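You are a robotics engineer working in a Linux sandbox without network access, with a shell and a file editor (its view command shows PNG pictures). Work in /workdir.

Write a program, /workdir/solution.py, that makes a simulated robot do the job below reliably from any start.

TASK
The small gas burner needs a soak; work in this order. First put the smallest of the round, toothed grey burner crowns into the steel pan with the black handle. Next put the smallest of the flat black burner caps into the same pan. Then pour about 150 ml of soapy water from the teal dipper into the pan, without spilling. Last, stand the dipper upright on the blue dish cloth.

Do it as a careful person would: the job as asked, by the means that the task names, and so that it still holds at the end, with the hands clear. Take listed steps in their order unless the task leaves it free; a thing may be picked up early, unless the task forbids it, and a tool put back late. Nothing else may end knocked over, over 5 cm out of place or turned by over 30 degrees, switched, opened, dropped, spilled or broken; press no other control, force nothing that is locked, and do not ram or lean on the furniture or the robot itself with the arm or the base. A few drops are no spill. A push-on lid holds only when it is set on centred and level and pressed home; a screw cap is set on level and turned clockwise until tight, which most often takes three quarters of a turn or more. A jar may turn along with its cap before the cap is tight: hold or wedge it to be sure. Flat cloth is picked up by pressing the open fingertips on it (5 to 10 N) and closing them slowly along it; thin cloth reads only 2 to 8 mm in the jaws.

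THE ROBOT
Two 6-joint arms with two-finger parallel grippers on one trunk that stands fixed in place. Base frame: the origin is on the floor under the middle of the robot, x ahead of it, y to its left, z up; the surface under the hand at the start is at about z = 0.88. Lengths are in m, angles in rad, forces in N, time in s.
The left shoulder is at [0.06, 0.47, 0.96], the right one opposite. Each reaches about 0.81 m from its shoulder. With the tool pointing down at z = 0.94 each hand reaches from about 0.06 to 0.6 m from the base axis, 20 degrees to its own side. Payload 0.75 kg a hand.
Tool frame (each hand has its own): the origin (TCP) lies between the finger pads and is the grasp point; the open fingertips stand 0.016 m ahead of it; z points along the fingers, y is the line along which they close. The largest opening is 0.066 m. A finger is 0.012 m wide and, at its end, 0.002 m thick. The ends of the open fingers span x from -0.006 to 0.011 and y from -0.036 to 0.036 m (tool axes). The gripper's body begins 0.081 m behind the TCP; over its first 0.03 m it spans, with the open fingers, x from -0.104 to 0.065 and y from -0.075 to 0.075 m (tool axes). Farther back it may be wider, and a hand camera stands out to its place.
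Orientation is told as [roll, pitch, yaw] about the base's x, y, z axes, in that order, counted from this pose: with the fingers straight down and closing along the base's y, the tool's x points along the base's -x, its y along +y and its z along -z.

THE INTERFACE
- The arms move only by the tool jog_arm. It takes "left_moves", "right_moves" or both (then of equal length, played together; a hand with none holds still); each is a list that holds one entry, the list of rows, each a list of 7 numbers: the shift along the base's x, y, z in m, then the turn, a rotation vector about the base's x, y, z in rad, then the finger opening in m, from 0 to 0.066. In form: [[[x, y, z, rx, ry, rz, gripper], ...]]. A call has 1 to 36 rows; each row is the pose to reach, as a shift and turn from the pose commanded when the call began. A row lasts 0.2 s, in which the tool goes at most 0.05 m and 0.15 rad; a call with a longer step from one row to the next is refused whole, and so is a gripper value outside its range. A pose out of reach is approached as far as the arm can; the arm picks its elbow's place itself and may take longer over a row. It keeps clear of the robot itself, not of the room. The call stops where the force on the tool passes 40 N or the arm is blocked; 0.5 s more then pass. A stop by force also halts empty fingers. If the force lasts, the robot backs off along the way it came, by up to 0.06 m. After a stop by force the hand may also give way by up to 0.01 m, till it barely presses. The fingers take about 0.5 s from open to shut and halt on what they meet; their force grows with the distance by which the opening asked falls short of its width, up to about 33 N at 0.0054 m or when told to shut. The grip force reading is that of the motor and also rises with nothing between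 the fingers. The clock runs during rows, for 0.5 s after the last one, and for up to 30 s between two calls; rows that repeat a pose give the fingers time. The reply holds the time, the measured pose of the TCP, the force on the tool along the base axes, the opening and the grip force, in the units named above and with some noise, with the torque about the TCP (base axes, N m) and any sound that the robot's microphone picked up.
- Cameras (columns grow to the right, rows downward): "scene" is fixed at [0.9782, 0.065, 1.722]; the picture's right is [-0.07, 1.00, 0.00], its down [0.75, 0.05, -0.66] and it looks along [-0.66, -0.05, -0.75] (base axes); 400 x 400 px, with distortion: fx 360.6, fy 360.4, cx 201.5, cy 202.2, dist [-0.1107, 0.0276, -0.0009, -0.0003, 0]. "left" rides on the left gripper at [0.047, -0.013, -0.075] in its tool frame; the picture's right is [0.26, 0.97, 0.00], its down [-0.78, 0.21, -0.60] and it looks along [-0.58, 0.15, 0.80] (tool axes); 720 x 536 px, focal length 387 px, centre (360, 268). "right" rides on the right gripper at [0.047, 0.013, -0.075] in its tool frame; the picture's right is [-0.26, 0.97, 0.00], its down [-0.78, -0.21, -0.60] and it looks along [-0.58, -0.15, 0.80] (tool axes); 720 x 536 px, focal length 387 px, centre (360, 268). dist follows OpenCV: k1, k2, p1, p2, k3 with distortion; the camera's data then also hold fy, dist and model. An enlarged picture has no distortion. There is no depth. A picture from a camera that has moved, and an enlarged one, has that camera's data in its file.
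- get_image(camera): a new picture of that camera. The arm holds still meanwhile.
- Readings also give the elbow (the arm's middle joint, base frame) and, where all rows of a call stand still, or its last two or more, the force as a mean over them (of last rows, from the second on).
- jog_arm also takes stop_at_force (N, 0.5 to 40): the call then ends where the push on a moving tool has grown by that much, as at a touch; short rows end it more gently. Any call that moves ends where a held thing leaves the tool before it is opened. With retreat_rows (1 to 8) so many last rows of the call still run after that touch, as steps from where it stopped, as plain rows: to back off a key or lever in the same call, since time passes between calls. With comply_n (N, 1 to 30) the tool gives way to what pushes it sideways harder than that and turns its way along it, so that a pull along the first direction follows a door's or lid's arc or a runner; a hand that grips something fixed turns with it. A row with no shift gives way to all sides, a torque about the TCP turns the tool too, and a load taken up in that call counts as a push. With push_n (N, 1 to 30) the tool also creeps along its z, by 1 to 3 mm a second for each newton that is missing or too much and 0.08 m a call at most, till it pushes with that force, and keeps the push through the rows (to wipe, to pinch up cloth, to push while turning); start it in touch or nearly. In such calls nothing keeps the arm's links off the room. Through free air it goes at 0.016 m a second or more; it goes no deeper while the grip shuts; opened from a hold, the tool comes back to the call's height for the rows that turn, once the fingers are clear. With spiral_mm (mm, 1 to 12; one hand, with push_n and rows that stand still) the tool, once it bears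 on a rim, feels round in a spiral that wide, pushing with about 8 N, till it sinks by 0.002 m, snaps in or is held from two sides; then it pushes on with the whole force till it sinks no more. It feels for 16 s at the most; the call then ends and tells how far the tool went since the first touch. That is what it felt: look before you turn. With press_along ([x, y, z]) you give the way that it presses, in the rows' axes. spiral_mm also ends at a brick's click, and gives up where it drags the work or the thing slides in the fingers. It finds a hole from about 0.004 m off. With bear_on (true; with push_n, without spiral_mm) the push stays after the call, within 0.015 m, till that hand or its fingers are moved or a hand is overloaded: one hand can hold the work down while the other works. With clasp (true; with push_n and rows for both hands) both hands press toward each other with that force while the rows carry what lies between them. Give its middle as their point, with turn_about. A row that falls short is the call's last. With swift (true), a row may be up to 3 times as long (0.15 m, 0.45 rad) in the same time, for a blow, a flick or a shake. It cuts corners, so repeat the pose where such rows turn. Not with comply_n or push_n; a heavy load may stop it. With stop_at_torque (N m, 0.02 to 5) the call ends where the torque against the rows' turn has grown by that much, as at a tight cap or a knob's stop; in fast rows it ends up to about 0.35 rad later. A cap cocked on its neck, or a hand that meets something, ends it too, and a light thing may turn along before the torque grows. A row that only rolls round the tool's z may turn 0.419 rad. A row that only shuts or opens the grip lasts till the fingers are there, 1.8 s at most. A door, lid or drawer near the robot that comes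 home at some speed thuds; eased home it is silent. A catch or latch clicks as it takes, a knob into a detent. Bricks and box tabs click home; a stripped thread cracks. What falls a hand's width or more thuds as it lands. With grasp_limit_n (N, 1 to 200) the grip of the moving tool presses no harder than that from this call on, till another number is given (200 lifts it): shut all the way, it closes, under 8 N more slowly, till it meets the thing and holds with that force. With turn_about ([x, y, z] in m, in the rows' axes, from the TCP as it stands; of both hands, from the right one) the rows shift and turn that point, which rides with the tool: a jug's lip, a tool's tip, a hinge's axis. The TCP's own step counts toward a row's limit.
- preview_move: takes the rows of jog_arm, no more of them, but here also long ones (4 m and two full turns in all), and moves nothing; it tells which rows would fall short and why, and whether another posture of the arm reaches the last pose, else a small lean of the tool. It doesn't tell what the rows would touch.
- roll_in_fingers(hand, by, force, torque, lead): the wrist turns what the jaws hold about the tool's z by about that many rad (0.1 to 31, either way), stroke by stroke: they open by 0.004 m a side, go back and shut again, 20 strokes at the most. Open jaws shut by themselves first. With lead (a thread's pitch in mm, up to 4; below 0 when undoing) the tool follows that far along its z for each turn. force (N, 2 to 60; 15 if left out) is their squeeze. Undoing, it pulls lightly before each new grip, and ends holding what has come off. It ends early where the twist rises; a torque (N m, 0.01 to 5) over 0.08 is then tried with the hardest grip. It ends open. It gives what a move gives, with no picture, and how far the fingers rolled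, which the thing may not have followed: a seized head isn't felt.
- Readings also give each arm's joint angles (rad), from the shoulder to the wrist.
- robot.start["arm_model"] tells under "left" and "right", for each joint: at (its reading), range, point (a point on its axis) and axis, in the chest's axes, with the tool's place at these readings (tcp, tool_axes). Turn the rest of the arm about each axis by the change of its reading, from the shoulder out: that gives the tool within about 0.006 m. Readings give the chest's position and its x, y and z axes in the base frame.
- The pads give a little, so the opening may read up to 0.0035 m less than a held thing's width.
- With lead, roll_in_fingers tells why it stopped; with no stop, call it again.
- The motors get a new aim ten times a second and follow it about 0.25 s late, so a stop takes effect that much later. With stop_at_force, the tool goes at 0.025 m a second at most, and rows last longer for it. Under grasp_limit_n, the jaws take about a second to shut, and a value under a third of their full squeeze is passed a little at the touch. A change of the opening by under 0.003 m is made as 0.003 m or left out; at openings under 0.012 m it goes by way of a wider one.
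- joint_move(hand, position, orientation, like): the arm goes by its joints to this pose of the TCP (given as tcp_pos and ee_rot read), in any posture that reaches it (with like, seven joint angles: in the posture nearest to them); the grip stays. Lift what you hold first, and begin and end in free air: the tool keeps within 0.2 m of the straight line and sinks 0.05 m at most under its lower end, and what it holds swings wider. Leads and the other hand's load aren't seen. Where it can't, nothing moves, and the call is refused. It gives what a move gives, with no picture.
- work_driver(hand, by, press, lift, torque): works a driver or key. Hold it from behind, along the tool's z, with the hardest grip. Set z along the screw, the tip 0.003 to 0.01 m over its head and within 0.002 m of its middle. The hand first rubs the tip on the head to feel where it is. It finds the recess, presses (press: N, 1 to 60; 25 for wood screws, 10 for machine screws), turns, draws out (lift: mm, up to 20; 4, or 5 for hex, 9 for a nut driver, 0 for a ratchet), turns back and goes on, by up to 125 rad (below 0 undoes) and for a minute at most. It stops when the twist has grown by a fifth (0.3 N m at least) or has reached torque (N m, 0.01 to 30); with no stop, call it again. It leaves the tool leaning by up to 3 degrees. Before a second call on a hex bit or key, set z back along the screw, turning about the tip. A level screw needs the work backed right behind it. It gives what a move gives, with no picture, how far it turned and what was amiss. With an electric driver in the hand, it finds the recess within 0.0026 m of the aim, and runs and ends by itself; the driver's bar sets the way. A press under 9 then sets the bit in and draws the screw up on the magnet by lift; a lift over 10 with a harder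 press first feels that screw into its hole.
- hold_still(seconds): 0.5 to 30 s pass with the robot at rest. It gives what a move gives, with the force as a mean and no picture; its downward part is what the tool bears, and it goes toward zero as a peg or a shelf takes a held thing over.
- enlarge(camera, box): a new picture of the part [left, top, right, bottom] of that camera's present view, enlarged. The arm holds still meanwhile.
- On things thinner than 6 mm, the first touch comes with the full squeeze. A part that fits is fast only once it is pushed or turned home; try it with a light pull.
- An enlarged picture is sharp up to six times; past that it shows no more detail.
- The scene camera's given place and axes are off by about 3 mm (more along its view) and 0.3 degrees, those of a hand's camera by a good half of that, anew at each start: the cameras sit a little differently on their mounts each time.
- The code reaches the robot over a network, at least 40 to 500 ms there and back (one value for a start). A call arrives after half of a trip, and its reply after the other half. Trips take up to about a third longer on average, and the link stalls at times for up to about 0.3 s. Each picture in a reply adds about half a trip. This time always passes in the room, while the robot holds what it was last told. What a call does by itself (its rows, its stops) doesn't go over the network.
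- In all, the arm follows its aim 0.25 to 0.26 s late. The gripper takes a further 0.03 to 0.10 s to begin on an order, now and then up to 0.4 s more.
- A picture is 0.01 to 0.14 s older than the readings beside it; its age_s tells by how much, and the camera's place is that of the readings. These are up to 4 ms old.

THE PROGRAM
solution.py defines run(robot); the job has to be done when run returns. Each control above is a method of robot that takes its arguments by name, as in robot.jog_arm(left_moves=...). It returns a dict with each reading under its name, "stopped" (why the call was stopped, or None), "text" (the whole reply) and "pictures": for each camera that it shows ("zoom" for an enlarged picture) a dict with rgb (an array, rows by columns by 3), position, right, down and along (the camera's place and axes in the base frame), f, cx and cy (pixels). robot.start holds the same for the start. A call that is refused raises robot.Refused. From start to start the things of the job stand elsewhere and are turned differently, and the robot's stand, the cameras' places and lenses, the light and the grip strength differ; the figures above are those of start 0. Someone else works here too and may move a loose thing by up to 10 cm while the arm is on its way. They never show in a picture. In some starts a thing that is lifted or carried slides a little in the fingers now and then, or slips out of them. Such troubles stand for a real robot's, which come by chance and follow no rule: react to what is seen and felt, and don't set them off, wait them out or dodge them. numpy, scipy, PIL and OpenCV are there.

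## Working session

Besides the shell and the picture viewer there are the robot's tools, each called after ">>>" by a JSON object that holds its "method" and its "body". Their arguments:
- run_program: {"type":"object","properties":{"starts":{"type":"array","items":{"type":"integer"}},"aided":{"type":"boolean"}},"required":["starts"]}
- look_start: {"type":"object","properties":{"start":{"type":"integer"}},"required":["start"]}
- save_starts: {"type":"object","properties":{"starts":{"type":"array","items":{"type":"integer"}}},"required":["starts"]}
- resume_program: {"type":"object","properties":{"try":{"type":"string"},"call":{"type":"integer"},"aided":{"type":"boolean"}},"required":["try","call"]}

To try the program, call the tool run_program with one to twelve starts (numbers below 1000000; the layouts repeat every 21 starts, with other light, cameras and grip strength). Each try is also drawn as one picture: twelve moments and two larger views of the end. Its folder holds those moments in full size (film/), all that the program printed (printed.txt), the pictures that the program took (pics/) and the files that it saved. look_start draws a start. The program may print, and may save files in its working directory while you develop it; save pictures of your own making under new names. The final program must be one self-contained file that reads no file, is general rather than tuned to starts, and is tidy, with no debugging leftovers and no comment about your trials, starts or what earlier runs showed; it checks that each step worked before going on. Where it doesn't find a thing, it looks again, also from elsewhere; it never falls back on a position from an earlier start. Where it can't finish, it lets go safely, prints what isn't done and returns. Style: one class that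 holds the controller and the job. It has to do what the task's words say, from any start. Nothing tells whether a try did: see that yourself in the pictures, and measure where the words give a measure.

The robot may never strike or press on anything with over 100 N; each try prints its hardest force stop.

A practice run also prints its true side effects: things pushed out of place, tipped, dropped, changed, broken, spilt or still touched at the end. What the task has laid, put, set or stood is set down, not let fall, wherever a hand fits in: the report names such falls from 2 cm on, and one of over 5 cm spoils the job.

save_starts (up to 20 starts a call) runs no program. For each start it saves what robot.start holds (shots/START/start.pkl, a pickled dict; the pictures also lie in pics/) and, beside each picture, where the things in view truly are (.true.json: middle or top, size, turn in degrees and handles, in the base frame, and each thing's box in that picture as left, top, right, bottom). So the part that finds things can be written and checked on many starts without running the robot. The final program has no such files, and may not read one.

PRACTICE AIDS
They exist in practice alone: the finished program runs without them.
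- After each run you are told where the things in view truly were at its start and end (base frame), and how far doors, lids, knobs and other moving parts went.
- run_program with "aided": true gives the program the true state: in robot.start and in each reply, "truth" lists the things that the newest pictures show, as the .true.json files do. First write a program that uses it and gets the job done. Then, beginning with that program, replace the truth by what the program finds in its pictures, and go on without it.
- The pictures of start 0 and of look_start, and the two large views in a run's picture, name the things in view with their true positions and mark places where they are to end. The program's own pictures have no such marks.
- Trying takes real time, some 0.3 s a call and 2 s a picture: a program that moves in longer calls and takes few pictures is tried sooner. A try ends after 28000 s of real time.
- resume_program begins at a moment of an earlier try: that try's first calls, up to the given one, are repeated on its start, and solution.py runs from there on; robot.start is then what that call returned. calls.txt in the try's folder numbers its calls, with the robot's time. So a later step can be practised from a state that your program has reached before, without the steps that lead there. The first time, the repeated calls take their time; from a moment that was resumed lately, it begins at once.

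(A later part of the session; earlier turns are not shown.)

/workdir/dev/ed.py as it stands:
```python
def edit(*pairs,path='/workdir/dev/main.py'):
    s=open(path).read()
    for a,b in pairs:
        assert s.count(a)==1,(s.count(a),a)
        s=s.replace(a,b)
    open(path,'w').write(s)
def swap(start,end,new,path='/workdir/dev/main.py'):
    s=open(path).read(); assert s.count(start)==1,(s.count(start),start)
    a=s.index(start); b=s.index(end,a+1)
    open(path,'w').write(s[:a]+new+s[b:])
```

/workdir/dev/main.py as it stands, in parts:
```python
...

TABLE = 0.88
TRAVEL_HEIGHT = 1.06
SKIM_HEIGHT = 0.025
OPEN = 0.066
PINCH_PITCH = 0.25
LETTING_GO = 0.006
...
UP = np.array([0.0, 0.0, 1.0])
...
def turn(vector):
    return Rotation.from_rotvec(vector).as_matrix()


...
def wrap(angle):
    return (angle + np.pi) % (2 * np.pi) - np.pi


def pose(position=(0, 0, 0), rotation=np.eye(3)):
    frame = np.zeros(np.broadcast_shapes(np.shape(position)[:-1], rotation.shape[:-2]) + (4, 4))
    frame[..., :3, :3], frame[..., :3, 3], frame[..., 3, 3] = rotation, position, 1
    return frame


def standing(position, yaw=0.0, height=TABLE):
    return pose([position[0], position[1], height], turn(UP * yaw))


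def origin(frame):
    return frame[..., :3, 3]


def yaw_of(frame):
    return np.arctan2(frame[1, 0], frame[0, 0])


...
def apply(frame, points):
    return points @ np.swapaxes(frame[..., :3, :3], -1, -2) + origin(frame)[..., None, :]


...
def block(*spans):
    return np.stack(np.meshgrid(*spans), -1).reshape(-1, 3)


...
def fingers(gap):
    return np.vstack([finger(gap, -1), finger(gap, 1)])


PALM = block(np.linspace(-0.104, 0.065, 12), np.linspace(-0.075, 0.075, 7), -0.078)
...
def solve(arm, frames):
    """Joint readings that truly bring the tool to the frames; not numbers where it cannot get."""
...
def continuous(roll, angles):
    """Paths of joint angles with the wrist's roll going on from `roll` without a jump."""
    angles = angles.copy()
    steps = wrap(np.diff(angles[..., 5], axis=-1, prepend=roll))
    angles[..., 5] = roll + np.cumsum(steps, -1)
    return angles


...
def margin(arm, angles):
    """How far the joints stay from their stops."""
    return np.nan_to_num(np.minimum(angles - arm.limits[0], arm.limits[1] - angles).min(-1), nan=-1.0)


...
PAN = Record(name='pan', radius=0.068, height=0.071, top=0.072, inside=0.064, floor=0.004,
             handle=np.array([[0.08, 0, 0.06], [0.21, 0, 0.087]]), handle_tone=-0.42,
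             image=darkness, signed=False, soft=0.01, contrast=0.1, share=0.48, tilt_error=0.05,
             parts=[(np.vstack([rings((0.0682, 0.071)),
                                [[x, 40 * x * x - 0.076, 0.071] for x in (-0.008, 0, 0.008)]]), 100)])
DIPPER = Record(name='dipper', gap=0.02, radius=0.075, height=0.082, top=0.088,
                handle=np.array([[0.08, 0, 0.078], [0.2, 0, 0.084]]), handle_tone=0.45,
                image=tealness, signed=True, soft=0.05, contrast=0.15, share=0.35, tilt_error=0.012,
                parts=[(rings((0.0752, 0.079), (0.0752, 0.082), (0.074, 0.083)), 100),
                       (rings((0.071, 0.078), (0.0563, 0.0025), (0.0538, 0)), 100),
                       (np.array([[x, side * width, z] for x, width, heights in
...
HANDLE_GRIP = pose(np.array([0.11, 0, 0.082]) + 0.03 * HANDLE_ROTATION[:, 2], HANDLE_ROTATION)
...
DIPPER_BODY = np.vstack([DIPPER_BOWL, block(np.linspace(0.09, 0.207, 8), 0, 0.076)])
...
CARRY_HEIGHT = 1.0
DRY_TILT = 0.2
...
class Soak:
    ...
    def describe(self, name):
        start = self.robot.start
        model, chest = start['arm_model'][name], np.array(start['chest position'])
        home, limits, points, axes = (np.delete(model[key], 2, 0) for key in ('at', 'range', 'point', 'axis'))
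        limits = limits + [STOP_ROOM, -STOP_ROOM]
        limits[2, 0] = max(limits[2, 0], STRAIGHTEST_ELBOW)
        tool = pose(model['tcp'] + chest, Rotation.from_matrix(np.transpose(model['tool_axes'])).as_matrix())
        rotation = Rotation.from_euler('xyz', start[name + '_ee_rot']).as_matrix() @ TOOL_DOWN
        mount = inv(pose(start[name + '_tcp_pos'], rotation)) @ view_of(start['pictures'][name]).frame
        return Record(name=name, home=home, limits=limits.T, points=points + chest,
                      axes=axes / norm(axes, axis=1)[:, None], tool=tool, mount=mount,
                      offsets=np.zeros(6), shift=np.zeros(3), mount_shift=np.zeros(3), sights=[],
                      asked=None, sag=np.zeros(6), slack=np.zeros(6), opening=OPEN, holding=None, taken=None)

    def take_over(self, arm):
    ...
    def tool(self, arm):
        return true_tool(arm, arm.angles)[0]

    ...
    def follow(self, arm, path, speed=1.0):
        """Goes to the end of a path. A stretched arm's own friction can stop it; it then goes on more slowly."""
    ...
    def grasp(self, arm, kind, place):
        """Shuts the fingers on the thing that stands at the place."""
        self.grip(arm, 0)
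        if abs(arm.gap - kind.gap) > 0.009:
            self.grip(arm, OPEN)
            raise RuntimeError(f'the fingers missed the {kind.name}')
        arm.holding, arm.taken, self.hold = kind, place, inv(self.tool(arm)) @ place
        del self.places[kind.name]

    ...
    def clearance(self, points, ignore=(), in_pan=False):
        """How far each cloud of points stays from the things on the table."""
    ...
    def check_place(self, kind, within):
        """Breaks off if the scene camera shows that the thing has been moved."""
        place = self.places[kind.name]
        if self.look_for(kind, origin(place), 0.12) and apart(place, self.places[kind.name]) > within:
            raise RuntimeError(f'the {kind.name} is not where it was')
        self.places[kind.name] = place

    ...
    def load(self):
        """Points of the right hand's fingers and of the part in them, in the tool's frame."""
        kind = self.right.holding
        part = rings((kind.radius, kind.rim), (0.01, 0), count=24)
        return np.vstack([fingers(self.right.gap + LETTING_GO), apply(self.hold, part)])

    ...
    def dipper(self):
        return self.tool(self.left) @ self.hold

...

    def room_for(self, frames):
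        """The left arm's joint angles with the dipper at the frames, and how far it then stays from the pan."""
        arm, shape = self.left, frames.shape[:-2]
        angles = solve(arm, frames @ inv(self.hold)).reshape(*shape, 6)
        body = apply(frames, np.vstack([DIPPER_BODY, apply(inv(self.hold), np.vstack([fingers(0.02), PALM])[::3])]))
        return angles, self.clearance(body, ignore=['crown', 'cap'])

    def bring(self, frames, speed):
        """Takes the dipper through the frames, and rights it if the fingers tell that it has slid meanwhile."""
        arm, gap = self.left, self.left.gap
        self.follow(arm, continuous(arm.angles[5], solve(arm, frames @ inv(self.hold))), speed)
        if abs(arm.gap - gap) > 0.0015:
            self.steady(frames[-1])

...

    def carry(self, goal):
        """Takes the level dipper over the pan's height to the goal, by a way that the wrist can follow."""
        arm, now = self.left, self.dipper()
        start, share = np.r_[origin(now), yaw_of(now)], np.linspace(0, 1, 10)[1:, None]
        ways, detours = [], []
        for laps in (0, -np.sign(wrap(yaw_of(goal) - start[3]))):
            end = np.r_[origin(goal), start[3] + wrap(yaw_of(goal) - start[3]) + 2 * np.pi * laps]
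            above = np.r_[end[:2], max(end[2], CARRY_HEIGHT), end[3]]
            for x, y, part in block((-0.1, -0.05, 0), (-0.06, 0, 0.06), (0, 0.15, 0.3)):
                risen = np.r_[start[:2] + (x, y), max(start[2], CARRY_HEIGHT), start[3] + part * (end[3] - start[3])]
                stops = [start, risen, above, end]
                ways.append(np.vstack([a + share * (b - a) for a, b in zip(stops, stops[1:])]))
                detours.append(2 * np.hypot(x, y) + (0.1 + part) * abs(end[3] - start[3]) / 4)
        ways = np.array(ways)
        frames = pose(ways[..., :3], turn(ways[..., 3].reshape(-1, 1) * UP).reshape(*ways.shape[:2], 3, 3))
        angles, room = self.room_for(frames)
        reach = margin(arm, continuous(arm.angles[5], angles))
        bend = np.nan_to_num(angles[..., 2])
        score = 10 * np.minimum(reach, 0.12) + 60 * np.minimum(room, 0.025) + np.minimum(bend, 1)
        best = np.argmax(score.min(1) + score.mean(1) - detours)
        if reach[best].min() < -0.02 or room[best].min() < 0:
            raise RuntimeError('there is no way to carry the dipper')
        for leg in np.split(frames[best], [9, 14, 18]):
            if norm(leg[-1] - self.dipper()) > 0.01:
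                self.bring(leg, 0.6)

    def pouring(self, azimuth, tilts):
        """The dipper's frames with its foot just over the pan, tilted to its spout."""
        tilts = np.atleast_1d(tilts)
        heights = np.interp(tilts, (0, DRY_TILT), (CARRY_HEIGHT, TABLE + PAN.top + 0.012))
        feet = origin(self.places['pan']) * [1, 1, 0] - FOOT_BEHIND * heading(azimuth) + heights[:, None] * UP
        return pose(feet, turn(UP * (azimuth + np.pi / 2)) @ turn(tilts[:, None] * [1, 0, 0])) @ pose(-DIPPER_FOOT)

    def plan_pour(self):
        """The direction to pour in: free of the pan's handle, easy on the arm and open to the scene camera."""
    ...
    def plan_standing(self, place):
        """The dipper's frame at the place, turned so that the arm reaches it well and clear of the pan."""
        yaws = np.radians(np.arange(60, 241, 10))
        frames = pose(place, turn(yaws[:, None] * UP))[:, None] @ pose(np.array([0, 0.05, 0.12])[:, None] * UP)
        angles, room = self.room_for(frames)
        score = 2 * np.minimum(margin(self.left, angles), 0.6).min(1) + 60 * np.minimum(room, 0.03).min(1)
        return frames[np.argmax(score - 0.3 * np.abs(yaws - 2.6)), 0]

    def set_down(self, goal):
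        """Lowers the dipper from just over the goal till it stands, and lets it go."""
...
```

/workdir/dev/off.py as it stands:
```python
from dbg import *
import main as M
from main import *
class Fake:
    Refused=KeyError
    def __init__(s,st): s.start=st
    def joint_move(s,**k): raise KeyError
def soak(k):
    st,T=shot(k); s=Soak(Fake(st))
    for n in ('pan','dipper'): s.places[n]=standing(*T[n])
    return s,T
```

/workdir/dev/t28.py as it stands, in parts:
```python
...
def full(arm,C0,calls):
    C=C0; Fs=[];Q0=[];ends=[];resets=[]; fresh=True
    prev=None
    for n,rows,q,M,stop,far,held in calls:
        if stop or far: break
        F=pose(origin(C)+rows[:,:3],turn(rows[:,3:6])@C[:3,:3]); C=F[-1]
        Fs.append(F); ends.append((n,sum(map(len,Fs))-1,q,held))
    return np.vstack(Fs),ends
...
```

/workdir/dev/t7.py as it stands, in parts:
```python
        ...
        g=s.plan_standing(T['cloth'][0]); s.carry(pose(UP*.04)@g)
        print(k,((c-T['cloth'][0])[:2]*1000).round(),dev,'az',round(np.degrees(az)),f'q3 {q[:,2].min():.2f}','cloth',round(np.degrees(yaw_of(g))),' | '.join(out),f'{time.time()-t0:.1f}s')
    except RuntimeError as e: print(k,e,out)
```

View /tmp/m.png

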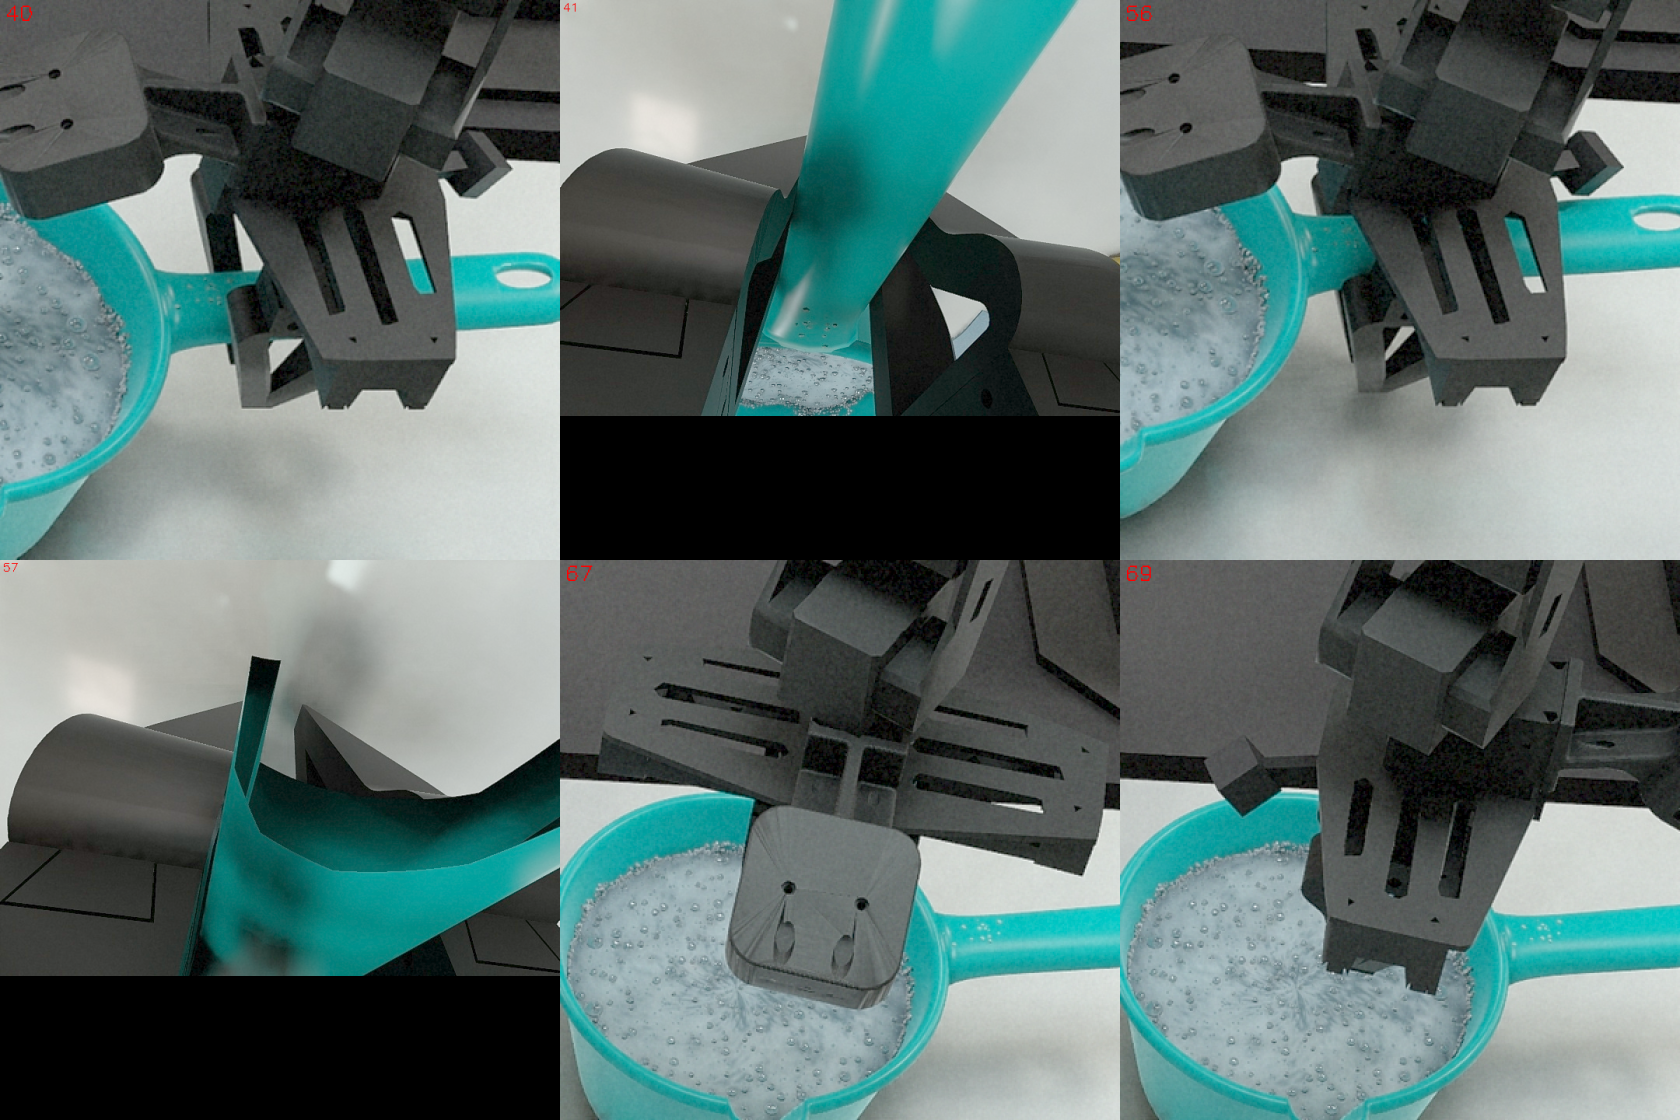

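```bash
cd /workdir/dev; python - <<'E'
import glob,json,numpy as np
seen={}
for f in glob.glob('/workdir/shots/*/pics/*.true.json'):
    T=json.load(open(f)); T=T if isinstance(T,list) else T.get('things',T)
    cl=[t for t in T if t['name']=='dish cloth']
    if not cl: continue
    for t in T:
        c=t.get('centre') or t.get('top')
        if c: seen.setdefault(t['name'],[]).append([c[0],c[1]-cl[0]['centre'][1],c[2],*(t.get('size') or [0,0,0])[:3],t.get('yaw') or 0])
for k,v in seen.items():
    v=np.array(v); print(k,len(v),v.min(0).round(3),v.max(0).round(3)[:2])
E
cat t15.py | head -30; grep -n "def shot" -A14 dbg.py
```

```text
small burner crown 63 [ 2.60e-01 -4.33e-01  8.90e-01  4.70e-02  4.70e-02  2.00e-02 -1.64e+02] [ 0.473 -0.213]
milk pan 63 [ 3.42e-01 -1.94e-01  9.29e-01  2.88e-01  1.45e-01  9.80e-02 -1.71e+02] [ 0.515 -0.122]
small burner cap 63 [ 3.34e-01 -4.67e-01  8.82e-01  5.40e-02  5.40e-02  5.00e-03 -1.64e+02] [ 0.492 -0.288]
water dipper 63 [ 3.16e-01  1.30e-02  9.25e-01  2.82e-01  1.62e-01  9.10e-02 -1.77e+02] [0.427 0.245]
dish cloth 63 [0.628 0.    0.881 0.    0.    0.    0.   ] [0.628 0.   ]
washing up bowl 30 [0.685 0.392 0.955 0.36  0.32  0.15  0.   ] [0.685 0.392]
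wok burner ring 3 [ 6.15e-01 -6.41e-01  8.83e-01  1.30e-01  1.30e-01  6.00e-03 -9.00e+01] [ 0.615 -0.641]
from off import *
import time,sys
for k in map(int,sys.argv[1:]):
    s,T=soak(k); a=s.right; out=[]; t0=time.time()
    for n in('crown','cap'):
        if n in T: s.places[n]=standing(T[n][0])
    for kind in (CROWN,CAP):
        P=s.places[kind.name]; pin=s.plan_pinch(kind); tool=pose(origin(P))@pin; s.hold=inv(tool)@P; del s.places[kind.name]; a.gap=kind.gap; a.holding=kind
        a.angles=solve(a,pose(UP*.025)@tool)[0]
        G=s.plan_setting(kind); obj=G@s.hold; r=s.room_for_load(G)
        sep=apart(obj,s.places['crown']) if kind is CAP else 0
        mid=(origin(s.places['pan'])-origin(obj))*[1,1,0]
        path,low=s.low_way(pose(.7*mid+UP*.03)@G)
        fr=true_tool(a,path); o=origin(fr@s.hold)
        dense=true_tool(a,np.vstack([np.linspace(x,y,5) for x,y in zip(path,path[1:])]))
        s_=s.room_for_load(dense)
        out.append(f"p{np.degrees(np.arcsin(tool[2,0])):.0f} at {((origin(obj)-origin(s.places['pan']))*1000).round()} L{np.degrees(lean_of(G)):.0f} tilt {np.degrees(lean_of(obj)):.0f} room {1000*r:.0f} sep {1000*sep:.0f} n{len(path)} low{low} hop {norm(np.diff(o[low:],axis=0),axis=1).sum():.2f} top {o[:,2].max()-.88:.3f} end {o[-1,2]-.884:.3f} wayroom {1000*s_.min():.0f} q3 {path[:,2].min():.2f} roll {path[0,5]:.1f}>{path[-1,5]:.1f}")
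        s.places[kind.name]=standing(origin(obj),0,.884)
    print(k,' | '.join(out))
28:def shot(s):
29-    st=pickle.load(open(f'/workdir/shots/{s}/start.pkl','rb'))
30-    return st,true_things(json.load(open(f'/workdir/shots/{s}/pics/000_scene.true.json'))['things'])
31-def unpack(p):
32-    if p.get('rgb') is None: p=dict(p,rgb=cv2.imdecode(p['jpg'],1))
33-    return p
```

```bash
cd /workdir/dev; cp main.py main_v7.py; cat > fix20.py <<'E'
from ed import *
swap("    def room_for(self, frames):","    def bring(self",'''    def dipper_load(self):
        """Points of the dipper and of the hand that holds it, in the dipper's frame."""
        return np.vstack([DIPPER_BODY, apply(inv(self.hold), np.vstack([fingers(OPEN), PALM])[::3])])

    def room_for(self, frames):
        """The left arm's joint angles with the dipper at the frames, and how far it then stays from the pan."""
        angles = solve(self.left, frames @ inv(self.hold)).reshape(*frames.shape[:-2], 6)
        return angles, self.clearance(apply(frames, self.dipper_load()), ignore=['crown', 'cap'])

''')
swap("    def carry(self, goal):","    def pouring(self",'''    def raised(self, frames, first, last):
        """Lifts ways of the dipper off the table, from the first height to the last one, and between them no higher
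        than the things in the way demand, for a dipper that slips should not fall far."""
        points, heights = apply(frames, self.dipper_load()), np.full(frames.shape[:2], TABLE + SKIM_HEIGHT)
        for height in np.arange(TABLE + SKIM_HEIGHT, CARRY_HEIGHT, 0.008):
            tight = self.clearance(points + UP * height, ignore=['crown', 'cap']) < 0.012
            heights[tight] = height + 0.008
        depths = points[..., 0].max(-1)
        heights[(depths > BARE_DEPTH) & (depths > depths[:, :1] + 0.003)] = CARRY_HEIGHT
        heights = maximum_filter1d(heights, 3)
        heights = np.c_[np.full(len(heights), first), heights, np.full(len(heights), last)]
        heights = np.minimum(np.maximum.accumulate(heights, 1), np.maximum.accumulate(heights[:, ::-1], 1)[:, ::-1])
        return pose(heights[:, 1:, None] * UP) @ np.concatenate([frames, frames[:, -1:]], 1)

    def plan_carry(self, goal):
        """The level dipper's frames on a short, low way to the goal that the wrist can follow."""
        arm, now = self.left, self.dipper()
        start, share = np.r_[origin(now)[:2], 0, yaw_of(now)], np.linspace(0, 1, 11)[1:, None]
        ways, spin = [], wrap(yaw_of(goal) - yaw_of(now))
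        for spin in (spin, spin - 2 * np.pi * np.sign(spin)):
            end = np.r_[origin(goal)[:2], 0, start[3] + spin]
            for x, gone, turned in block((-0.1, -0.05, 0, 0.05), (0, 0.25, 0.5), (0, 0.25, 0.5, 0.75, 1)):
                stops = [start, start + (end - start) * [gone, gone, 0, turned] + [x, 0, 0, 0], end]
                ways.append(np.vstack([start] + [a + share * (b - a) for a, b in zip(stops, stops[1:])]))
        ways = np.array(ways)
        frames = pose(ways[..., :3], turn(ways[..., 3].reshape(-1, 1) * UP).reshape(*ways.shape[:2], 3, 3))
        frames = self.raised(frames, now[2, 3], goal[2, 3])
        angles, room = self.room_for(frames)
        reach, bend = margin(arm, continuous(arm.angles[5], angles)), np.nan_to_num(angles[..., 2])
        score = 10 * np.minimum(reach, 0.12) + 60 * np.minimum(room, 0.012) + np.minimum(bend, 1)
        score += 10 * np.minimum(frames[..., 0, 3], TABLE_EDGE + 0.06)
        steps = norm(np.diff(apply(frames, DIPPER_BODY[::16]), axis=1), axis=-1).max(-1)
        effort = (steps * (1 + 30 * (frames[:, 1:, 2, 3] - TABLE - SKIM_HEIGHT))).sum(1)
        best = np.argmax(score.min(1) + score.mean(1) - effort)
        if reach[best].min() < -0.02 or room[best].min() < 0:
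            raise RuntimeError('there is no way to carry the dipper')
        return frames[best]

    def carry(self, goal):
        """Carries the dipper to the goal in legs, seeing before each that the pan has not come into the way."""
        for leg in np.array_split(self.plan_carry(goal), 4):
            if norm(leg[-1] - self.dipper()) > 0.01:
                self.check_place(PAN, 0.012)
                self.bring(leg, 0.6)

''')
edit(("TABLE = 0.88\n","TABLE = 0.88\nTABLE_EDGE = 0.23\n# Beyond this depth the worktop is taken to be crowded.\nBARE_DEPTH = 0.49\n"),
("heights = np.interp(tilts, (0, DRY_TILT), (CARRY_HEIGHT, TABLE + PAN.top + 0.012))","heights = TABLE + PAN.top + np.interp(tilts, (0, DRY_TILT), (0.02, 0.012))"))
E
python fix20.py
cat > t52.py <<'E'
from off import *
import time,sys
np.set_printoptions(precision=2,suppress=True,linewidth=220)
for k in map(int,sys.argv[1:]):
    s,T=soak(k); a=s.left; t0=time.time()
    D=s.places.pop('dipper'); s.hold=inv(HANDLE_GRIP); a.holding=DIPPER
    cy=T['cloth'][0][1] if 'cloth' in T else .113
    def put(F): a.angles=solve(a,F@HANDLE_GRIP)[0]
    def tell(fr):
        ang,room=s.room_for(fr); m=margin(a,continuous(a.angles[5],ang)); P=apply(fr,s.dipper_load())
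        box=np.maximum(np.maximum(.505-P[...,0],cy+.232-P[...,1]),P[...,2]-1.03).min()
        h=origin(fr@HANDLE_GRIP); ds=norm(np.diff(h,axis=0),axis=1); low=fr[1:,2,3]<.92
        return f"low {ds[low].sum():.2f} high {ds[~low].sum():.2f} top {fr[:,2,3].max()-.88:.3f} m {m.min():.2f} room {room.min()*1e3:.0f} bowl {box*1e3:.0f} xmin {fr[:,0,3].min():.2f} q3 {ang[:,2].min():.2f}"
    put(pose(UP*.025)@D); az=s.plan_pour(); G=s.pouring(az,0)[0]
    fr=s.plan_carry(G); o=tell(fr); put(G)
    C=s.plan_standing(np.array([.628,cy,.88])); f2=s.plan_carry(pose(UP*.05)@C)
    print(k,origin(D)[:2],f'y{np.degrees(yaw_of(D)):.0f} az{np.degrees(az):.0f}',o,'||',tell(f2),f'{time.time()-t0:.1f}s')
E
python t52.py $(seq 0 20)
```

```text
0 [0.38 0.2 ] y96 az20 low 0.09 high 0.22 top 0.097 m 0.83 room 10 bowl 59 xmin 0.31 q3 1.63 || low 0.00 high 0.34 top 0.120 m 0.69 room 14 bowl 79 xmin 0.34 q3 1.05 2.3s
1 [0.35 0.28] y-104 az30 low 0.16 high 0.22 top 0.092 m 0.48 room 17 bowl 77 xmin 0.31 q3 1.28 || low 0.00 high 0.37 top 0.120 m 0.69 room 20 bowl 79 xmin 0.37 q3 1.05 2.2s
2 [0.32 0.2 ] y97 az30 low 0.19 high 0.19 top 0.092 m 0.73 room 17 bowl 113 xmin 0.30 q3 1.28 || low 0.00 high 0.37 top 0.120 m 0.69 room 20 bowl 79 xmin 0.37 q3 1.05 2.3s
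3 [0.34 0.25] y-99 az30 low 0.17 high 0.21 top 0.092 m 0.37 room 17 bowl 92 xmin 0.30 q3 1.28 || low 0.00 high 0.37 top 0.120 m 0.69 room 20 bowl 79 xmin 0.37 q3 1.05 1.9s
4 [0.43 0.16] y-177 az30 low 0.03 high 0.26 top 0.097 m 0.89 room 11 bowl 98 xmin 0.36 q3 1.42 || low 0.00 high 0.36 top 0.120 m 0.69 room 16 bowl 79 xmin 0.36 q3 1.05 1.8s
5 [0.3  0.21] y77 az30 low 0.15 high 0.22 top 0.092 m 0.78 room 17 bowl 97 xmin 0.30 q3 1.28 || low 0.00 high 0.37 top 0.120 m 0.69 room 20 bowl 79 xmin 0.37 q3 1.05 1.9s
6 [0.28 0.32] y-11 az20 low 0.20 high 0.18 top 0.092 m 0.06 room 17 bowl 64 xmin 0.27 q3 1.47 || low 0.00 high 0.35 top 0.120 m 0.85 room 20 bowl 79 xmin 0.36 q3 1.33 1.9s
7 [0.36 0.34] y92 az40 low 0.27 high 0.23 top 0.092 m 0.60 room 17 bowl 71 xmin 0.32 q3 1.42 || low 0.00 high 0.38 top 0.120 m 0.78 room 20 bowl 79 xmin 0.38 q3 1.21 1.9s
8 [0.4  0.18] y110 az30 low 0.13 high 0.22 top 0.092 m 0.78 room 17 bowl 67 xmin 0.34 q3 1.28 || low 0.00 high 0.37 top 0.120 m 0.69 room 20 bowl 79 xmin 0.37 q3 1.05 2.0s
9 [0.42 0.16] y173 az30 low 0.10 high 0.19 top 0.092 m 0.78 room 17 bowl 111 xmin 0.29 q3 1.28 || low 0.00 high 0.37 top 0.120 m 0.69 room 20 bowl 79 xmin 0.37 q3 1.05 1.9s
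10 [0.4  0.12] y180 az30 low 0.04 high 0.22 top 0.092 m 0.78 room 17 bowl 149 xmin 0.34 q3 1.29 || low 0.00 high 0.37 top 0.120 m 0.69 room 20 bowl 79 xmin 0.37 q3 1.05 1.8s
11 [0.38 0.28] y-123 az30 low 0.12 high 0.22 top 0.092 m 0.64 room 17 bowl 53 xmin 0.33 q3 1.28 || low 0.00 high 0.37 top 0.120 m 0.69 room 20 bowl 79 xmin 0.37 q3 1.05 2.0s
12 [0.4  0.13] y110 az30 low 0.19 high 0.20 top 0.097 m 0.72 room 9 bowl 67 xmin 0.28 q3 1.17 || low 0.00 high 0.37 top 0.120 m 0.46 room 13 bowl 79 xmin 0.35 q3 0.82 1.9s
13 [0.29 0.18] y22 az30 low 0.12 high 0.21 top 0.092 m 0.47 room 17 bowl 55 xmin 0.29 q3 1.28 || low 0.00 high 0.37 top 0.120 m 0.69 room 20 bowl 79 xmin 0.37 q3 1.05 1.9s
14 [0.33 0.27] y77 az30 low 0.26 high 0.21 top 0.092 m 0.71 room 17 bowl 67 xmin 0.30 q3 1.28 || low 0.00 high 0.37 top 0.120 m 0.69 room 20 bowl 79 xmin 0.37 q3 1.05 2.0s
15 [0.43 0.25] y174 az20 low 0.04 high 0.22 top 0.092 m 0.66 room 17 bowl 118 xmin 0.36 q3 1.71 || low 0.00 high 0.35 top 0.120 m 0.85 room 20 bowl 79 xmin 0.36 q3 1.33 1.9s
16 [0.33 0.29] y74 az30 low 0.16 high 0.23 top 0.097 m 0.74 room 14 bowl 56 xmin 0.33 q3 1.54 || low 0.00 high 0.37 top 0.120 m 0.78 room 18 bowl 79 xmin 0.37 q3 1.21 2.4s
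17 [0.35 0.27] y-68 az30 low 0.24 high 0.21 top 0.092 m 0.18 room 17 bowl 84 xmin 0.31 q3 1.05 || low 0.00 high 0.37 top 0.120 m 0.69 room 20 bowl 79 xmin 0.37 q3 1.05 1.9s
18 [0.29 0.26] y54 az30 low 0.14 high 0.22 top 0.092 m 0.69 room 17 bowl 48 xmin 0.29 q3 1.51 || low 0.00 high 0.37 top 0.120 m 0.78 room 20 bowl 79 xmin 0.37 q3 1.21 2.0s
19 [0.36 0.3 ] y-105 az30 low 0.16 high 0.21 top 0.092 m 0.52 room 17 bowl 71 xmin 0.32 q3 1.51 || low 0.00 high 0.37 top 0.120 m 0.78 room 20 bowl 79 xmin 0.37 q3 1.21 1.9s
20 [0.44 0.23] y-93 az30 low 0.18 high 0.24 top 0.092 m 0.11 room 17 bowl 45 xmin 0.34 q3 0.64 || low 0.00 high 0.41 top 0.120 m 0.69 room 20 bowl 79 xmin 0.34 q3 1.05 1.8s
```

```bash
cd /workdir/dev; cat > fix21.py <<'E'
from ed import *
swap("    def carry(self, goal):","    def pouring(self",'''    def carry(self, goal):
        """Carries the dipper to the goal in legs, seeing before each that the hold and the way are still good."""
        frames = self.plan_carry(goal)
        heights = frames[:, 2, 3]
        low, risen = np.argmax(heights > heights[0] + 0.01), np.argmax(heights > heights.max() - 0.01) + 1
        for leg in np.split(frames, [low // 2, low, risen]):
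            self.check_hold()
            if len(leg) and norm(leg[-1] - self.dipper()) > 0.01:
                self.check_place(PAN, 0.012)
                self.bring(leg, 0.6)

    def check_hold(self):
        """Sets the dipper down, to be taken anew, if it is near the table and has slid far toward the fingertips."""
        now = self.dipper()
        if self.left.gap > self.left.first_gap + 0.003 and now[2, 3] < TABLE + 0.04:
            self.set_down(standing(origin(now), yaw_of(now)))
            raise RuntimeError('the dipper slid in the hand')

''')
edit(("        arm.holding, arm.taken, self.hold = kind, place, inv(self.tool(arm)) @ place\n",
"        arm.holding, arm.taken, arm.first_gap = kind, place, arm.gap\n        self.hold = inv(self.tool(arm)) @ place\n"),
("""asked=None, sag=np.zeros(6), slack=np.zeros(6), opening=OPEN, holding=None, taken=None)""",
"""asked=None, sag=np.zeros(6), slack=np.zeros(6),
                      opening=OPEN, holding=None, taken=None, first_gap=None)"""),
("        heights = maximum_filter1d(heights, 3)\n","        heights = np.maximum(heights, np.roll(heights, -1, 1))\n"))
E
python fix21.py; python - <<'E'
from ed import *
edit(("        heights = np.maximum(heights, np.roll(heights, -1, 1))\n","        heights = maximum_filter1d(heights, 3)\n"),
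("np.linspace(0, 1, 11)[1:, None]\n        ways","np.linspace(0, 1, 15)[1:, None]\n        ways"))
E
python t52.py 0 4 10 15 17 20; cat main.py harness.py > ../solution.py
```

```text
0 [0.38 0.2 ] y96 az20 low 0.10 high 0.22 top 0.097 m 0.82 room 10 bowl 59 xmin 0.31 q3 1.63 || low 0.00 high 0.34 top 0.120 m 0.69 room 14 bowl 79 xmin 0.34 q3 1.05 2.6s
4 [0.43 0.16] y-177 az30 low 0.09 high 0.22 top 0.097 m 0.76 room 11 bowl 111 xmin 0.31 q3 1.42 || low 0.00 high 0.36 top 0.120 m 0.69 room 16 bowl 79 xmin 0.36 q3 1.05 2.5s
10 [0.4  0.12] y180 az30 low 0.09 high 0.17 top 0.092 m 0.78 room 17 bowl 149 xmin 0.28 q3 1.29 || low 0.00 high 0.37 top 0.120 m 0.69 room 20 bowl 79 xmin 0.37 q3 1.05 2.6s
15 [0.43 0.25] y174 az20 low 0.09 high 0.17 top 0.092 m 0.64 room 17 bowl 118 xmin 0.30 q3 1.71 || low 0.00 high 0.36 top 0.120 m 0.85 room 20 bowl 79 xmin 0.36 q3 1.33 2.6s
17 [0.35 0.27] y-68 az30 low 0.36 high 0.22 top 0.092 m 0.18 room 17 bowl 84 xmin 0.30 q3 1.05 || low 0.00 high 0.37 top 0.120 m 0.69 room 20 bowl 79 xmin 0.37 q3 1.05 2.5s
20 [0.44 0.23] y-93 az30 low 0.18 high 0.23 top 0.092 m 0.11 room 17 bowl 45 xmin 0.34 q3 0.64 || low 0.00 high 0.41 top 0.120 m 0.69 room 20 bowl 79 xmin 0.34 q3 1.05 2.6s
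```

>>> {"method": "run_program", "body": {"starts": [101,115,120,110,111,55,61,48]}}

```text
start 101: the program ran to its end; ended at 1052 s after 431 calls; force stops 1, the hardest at 43 N; side effects: spilled 71 ml or g; something was spilt; picture: runs/032_start101/film.png
truly, at the start (base frame, m): small burner crown middle [0.388, -0.215, 0.89], turned -24.0 degrees; milk pan middle [0.515, -0.064, 0.929], turned 0.0 degrees; small burner cap middle [0.373, -0.299, 0.882], turned -135.0 degrees; water dipper middle [0.365, 0.203, 0.925], turned -68.0 degrees; dish cloth middle [0.628, 0.113, 0.881], its own corners [[0.521, 0.209, 0.881], [0.529, 0.013, 0.881], [0.728, 0.02, 0.881], [0.72, 0.217, 0.881]], 100% lying open; washing up bowl middle [0.685, 0.505, 0.955], turned 0.0 degrees
truly, at the end (base frame, m): small burner crown middle [0.443, -0.061, 0.897], turned -110.0 degrees; milk pan middle [0.515, -0.064, 0.929], turned 0.0 degrees; small burner cap middle [0.432, -0.03, 0.896], turned 20.0 degrees; water dipper middle [0.574, 0.151, 0.926], turned 152.0 degrees; dish cloth middle [0.628, 0.113, 0.881], its own corners [[0.521, 0.209, 0.881], [0.529, 0.013, 0.881], [0.728, 0.02, 0.881], [0.72, 0.217, 0.881]], 100% lying open; top drawer middle [0.467, 0.375, 0.756], slid to 0.0 (shut 0.0, open 0.475); wok burner ring middle [0.615, -0.528, 0.883], turned -90.0 degrees; washing up bowl middle [0.685, 0.505, 0.955], turned 0.0 degrees
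truly, parts that move: top drawer slides from 0 (shut) to 475 (open) mm: 0 at the start, 0 to 0 on the way, 0 at the end; second drawer slides from 0 (shut) to 475 (open) mm: 0 at the start, 0 to 0 on the way, 0 at the end
Trying again: the crown slipped out of the hand.
Trying again: the cap slipped out of the hand.
Trying again: the cap slipped out of the hand.
Trying again: the cap slipped out of the hand.
Trying again: the dipper slid in the hand.
Trying again: the dipper is not where it was.
Trying again: the dipper is not where it was.
Trying again: row 7 steps farther than a row can; nothing moved.
Trying again: the left arm was stopped.
Trying again: the fingers missed the dipper.
Trying again: the dipper is not where it was.
Done; about 170 ml were poured.

start 115: the program ran to its end; ended at 355 s after 170 calls; force stops 0; side effects: none; picture: runs/032_start115/film.png
truly, at the start (base frame, m): small burner crown middle [0.321, -0.123, 0.89], turned -122.0 degrees; milk pan middle [0.515, -0.063, 0.929], turned 0.0 degrees; small burner cap middle [0.334, -0.273, 0.882], turned -5.0 degrees; water dipper middle [0.333, 0.126, 0.925], turned 180.0 degrees; dish cloth middle [0.628, 0.113, 0.881], its own corners [[0.521, 0.21, 0.881], [0.529, 0.013, 0.881], [0.728, 0.02, 0.881], [0.72, 0.217, 0.881]], 100% lying open
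truly, at the end (base frame, m): small burner crown middle [0.442, -0.068, 0.897], turned -80.0 degrees; milk pan middle [0.516, -0.065, 0.929], turned 0.0 degrees; water dipper middle [0.573, 0.149, 0.926], turned 153.0 degrees; dish cloth middle [0.628, 0.113, 0.881], its own corners [[0.521, 0.21, 0.881], [0.529, 0.013, 0.881], [0.728, 0.02, 0.881], [0.72, 0.217, 0.881]], 100% lying open; wok burner ring middle [0.615, -0.528, 0.883], turned -90.0 degrees
truly, parts that move: top drawer slides from 0 (shut) to 475 (open) mm: 0 at the start, 0 to 0 on the way, 0 at the end
Trying again: the cap is not where it was.
Done; about 138 ml were poured.

start 120: the program ran to its end; ended at 475 s after 189 calls; force stops 0; side effects: crown small was dropped, not set down; small burner crown was let fall 7 cm into its place; picture: runs/032_start120/film.png
truly, at the start (base frame, m): small burner crown middle [0.31, -0.102, 0.89], turned -139.0 degrees; milk pan middle [0.515, 0.037, 0.929], turned 0.0 degrees; small burner cap middle [0.396, -0.192, 0.882], turned 18.0 degrees; water dipper middle [0.361, 0.264, 0.925], turned 174.0 degrees; dish cloth middle [0.628, 0.213, 0.881], its own corners [[0.521, 0.31, 0.881], [0.529, 0.113, 0.881], [0.728, 0.12, 0.881], [0.72, 0.317, 0.881]], 100% lying open
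truly, at the end (base frame, m): milk pan middle [0.513, 0.035, 0.929], turned 0.0 degrees; small burner cap middle [0.444, 0.042, 0.898], turned -159.0 degrees; water dipper middle [0.577, 0.251, 0.926], turned 151.0 degrees; dish cloth middle [0.629, 0.213, 0.881], its own corners [[0.523, 0.308, 0.881], [0.531, 0.113, 0.881], [0.729, 0.12, 0.881], [0.72, 0.317, 0.881]], 100% lying open; wok burner ring middle [0.615, -0.428, 0.883], turned -90.0 degrees
truly, parts that move: top drawer slides from 0 (shut) to 475 (open) mm: 0 at the start, 0 to 0 on the way, 0 at the end
Trying again: the crown is not where it was.
Trying again: the crown slipped out of the hand.
Done; about 168 ml were poured.

start 110: the program ran to its end; ended at 363 s after 175 calls; force stops 0; side effects: none; picture: runs/032_start110/film.png
truly, at the start (base frame, m): small burner crown middle [0.282, -0.1, 0.89], turned 178.0 degrees; milk pan middle [0.515, -0.064, 0.929], turned 0.0 degrees; small burner cap middle [0.402, -0.304, 0.882], turned -47.0 degrees; water dipper middle [0.316, 0.274, 0.925], turned 77.0 degrees; dish cloth middle [0.628, 0.113, 0.881], its own corners [[0.521, 0.209, 0.881], [0.529, 0.013, 0.881], [0.728, 0.02, 0.881], [0.72, 0.217, 0.881]], 100% lying open; washing up bowl middle [0.685, 0.505, 0.955], turned 0.0 degrees
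truly, at the end (base frame, m): small burner crown middle [0.441, -0.06, 0.897], turned -70.0 degrees; milk pan middle [0.515, -0.064, 0.929], turned 0.0 degrees; small burner cap middle [0.468, -0.039, 0.896], turned 134.0 degrees; water dipper middle [0.578, 0.15, 0.926], turned 150.0 degrees; dish cloth middle [0.629, 0.113, 0.881], its own corners [[0.522, 0.209, 0.881], [0.53, 0.012, 0.881], [0.729, 0.02, 0.881], [0.72, 0.217, 0.881]], 100% lying open; wok burner ring middle [0.615, -0.528, 0.883], turned -90.0 degrees; top drawer middle [0.467, 0.375, 0.756], slid to 0.0 (shut 0.0, open 0.475)
truly, parts that move: top drawer slides from 0 (shut) to 475 (open) mm: 0 at the start, 0 to 0 on the way, 0 at the end; cleaning cupboard door turns from 0 (shut) to 108 (open) degrees: 0 at the start, 0 to 0 on the way, 0 at the end; second drawer slides from 0 (shut) to 475 (open) mm: 0 at the start, 0 to 0 on the way, 0 at the end
Done; about 139 ml were poured.

start 111: the program ran to its end; ended at 337 s after 166 calls; force stops 0; side effects: none; picture: runs/032_start111/film.png
truly, at the start (base frame, m): small burner crown middle [0.343, -0.082, 0.89], turned -143.0 degrees; milk pan middle [0.515, 0.037, 0.929], turned 0.0 degrees; small burner cap middle [0.479, -0.231, 0.882], turned 126.0 degrees; water dipper middle [0.347, 0.298, 0.925], turned -11.0 degrees; dish cloth middle [0.628, 0.213, 0.881], its own corners [[0.521, 0.31, 0.881], [0.529, 0.113, 0.881], [0.728, 0.12, 0.881], [0.72, 0.317, 0.881]], 100% lying open; wok burner ring middle [0.615, -0.428, 0.883], turned -90.0 degrees
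truly, at the end (base frame, m): small burner crown middle [0.447, 0.039, 0.897], turned -100.0 degrees; milk pan middle [0.511, 0.039, 0.929], turned 4.0 degrees; small burner cap middle [0.439, 0.072, 0.896], turned 60.0 degrees; water dipper middle [0.577, 0.253, 0.926], turned 150.0 degrees; dish cloth middle [0.628, 0.213, 0.881], its own corners [[0.523, 0.31, 0.881], [0.528, 0.114, 0.881], [0.727, 0.119, 0.881], [0.72, 0.316, 0.881]], 100% lying open; wok burner ring middle [0.615, -0.428, 0.883], turned -90.0 degrees
truly, parts that move: top drawer slides from 0 (shut) to 475 (open) mm: 0 at the start, 0 to 0 on the way, 0 at the end
Done; about 150 ml were poured.

start 55: the program ran to its end; ended at 336 s after 156 calls; force stops 0; side effects: none; picture: runs/032_start55/film.png
truly, at the start (base frame, m): small burner crown middle [0.356, -0.269, 0.89], turned -80.0 degrees; milk pan middle [0.515, -0.063, 0.929], turned 0.0 degrees; small burner cap middle [0.464, -0.287, 0.882], turned -53.0 degrees; water dipper middle [0.351, 0.2, 0.925], turned 22.0 degrees; dish cloth middle [0.628, 0.113, 0.881], its own corners [[0.521, 0.21, 0.881], [0.529, 0.013, 0.881], [0.728, 0.02, 0.881], [0.72, 0.217, 0.881]], 100% lying open; washing up bowl middle [0.685, 0.505, 0.955], turned 0.0 degrees
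truly, at the end (base frame, m): small burner crown middle [0.447, -0.057, 0.897], turned 121.0 degrees; milk pan middle [0.515, -0.063, 0.929], turned 0.0 degrees; water dipper middle [0.576, 0.152, 0.926], turned 151.0 degrees; dish cloth middle [0.628, 0.113, 0.881], its own corners [[0.521, 0.21, 0.881], [0.529, 0.013, 0.881], [0.728, 0.02, 0.881], [0.72, 0.217, 0.881]], 100% lying open; wok burner ring middle [0.615, -0.528, 0.883], turned -90.0 degrees
Done; about 137 ml were poured.

start 61: the program ran to its end; ended at 324 s after 160 calls; force stops 0; side effects: none; picture: runs/032_start61/film.png
truly, at the start (base frame, m): small burner crown middle [0.375, -0.166, 0.89], turned -5.0 degrees; milk pan middle [0.515, -0.014, 0.929], turned 0.0 degrees; small burner cap middle [0.491, -0.159, 0.882], turned 55.0 degrees; water dipper middle [0.341, 0.243, 0.925], turned -105.0 degrees; dish cloth middle [0.628, 0.163, 0.881], its own corners [[0.521, 0.259, 0.881], [0.529, 0.063, 0.881], [0.728, 0.07, 0.881], [0.72, 0.267, 0.881]], 100% lying open
truly, at the end (base frame, m): small burner crown middle [0.44, -0.009, 0.897], turned -94.0 degrees; milk pan middle [0.515, -0.014, 0.929], turned 0.0 degrees; small burner cap middle [0.442, 0.025, 0.896], turned 14.0 degrees; water dipper middle [0.575, 0.201, 0.926], turned 150.0 degrees; dish cloth middle [0.628, 0.163, 0.881], its own corners [[0.521, 0.259, 0.881], [0.529, 0.063, 0.881], [0.728, 0.07, 0.881], [0.72, 0.267, 0.881]], 100% lying open; wok burner ring middle [0.615, -0.478, 0.883], turned -90.0 degrees
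truly, parts that move: top drawer slides from 0 (shut) to 475 (open) mm: 0 at the start, 0 to 0 on the way, 0 at the end
Done; about 139 ml were poured.

start 48: the program ran to its end; ended at 430 s after 204 calls; force stops 0; side effects: small burner crown was let fall 2 cm into its place; picture: runs/032_start48/film.png
truly, at the start (base frame, m): small burner crown middle [0.343, -0.082, 0.89], turned -143.0 degrees; milk pan middle [0.515, 0.036, 0.929], turned 0.0 degrees; small burner cap middle [0.479, -0.231, 0.882], turned 126.0 degrees; water dipper middle [0.348, 0.298, 0.925], turned -11.0 degrees; dish cloth middle [0.628, 0.213, 0.881], its own corners [[0.521, 0.309, 0.881], [0.529, 0.113, 0.881], [0.728, 0.12, 0.881], [0.72, 0.317, 0.881]], 100% lying open
truly, at the end (base frame, m): small burner crown middle [0.446, 0.044, 0.897], turned -105.0 degrees; milk pan middle [0.515, 0.036, 0.929], turned 0.0 degrees; small burner cap middle [0.451, 0.073, 0.897], turned 73.0 degrees; water dipper middle [0.575, 0.249, 0.926], turned 152.0 degrees; dish cloth middle [0.628, 0.213, 0.881], its own corners [[0.522, 0.31, 0.881], [0.529, 0.113, 0.881], [0.727, 0.119, 0.881], [0.72, 0.316, 0.881]], 100% lying open; wok burner ring middle [0.615, -0.428, 0.883], turned -90.0 degrees
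truly, parts that move: top drawer slides from 0 (shut) to 475 (open) mm: 0 at the start, 0 to 0 on the way, 0 at the end; cleaning cupboard door turns from 0 (shut) to 108 (open) degrees: 0 at the start, 0 to 0 on the way, 0 at the end
Trying again: the cap slipped out of the hand.
Done; about 158 ml were poured.
```

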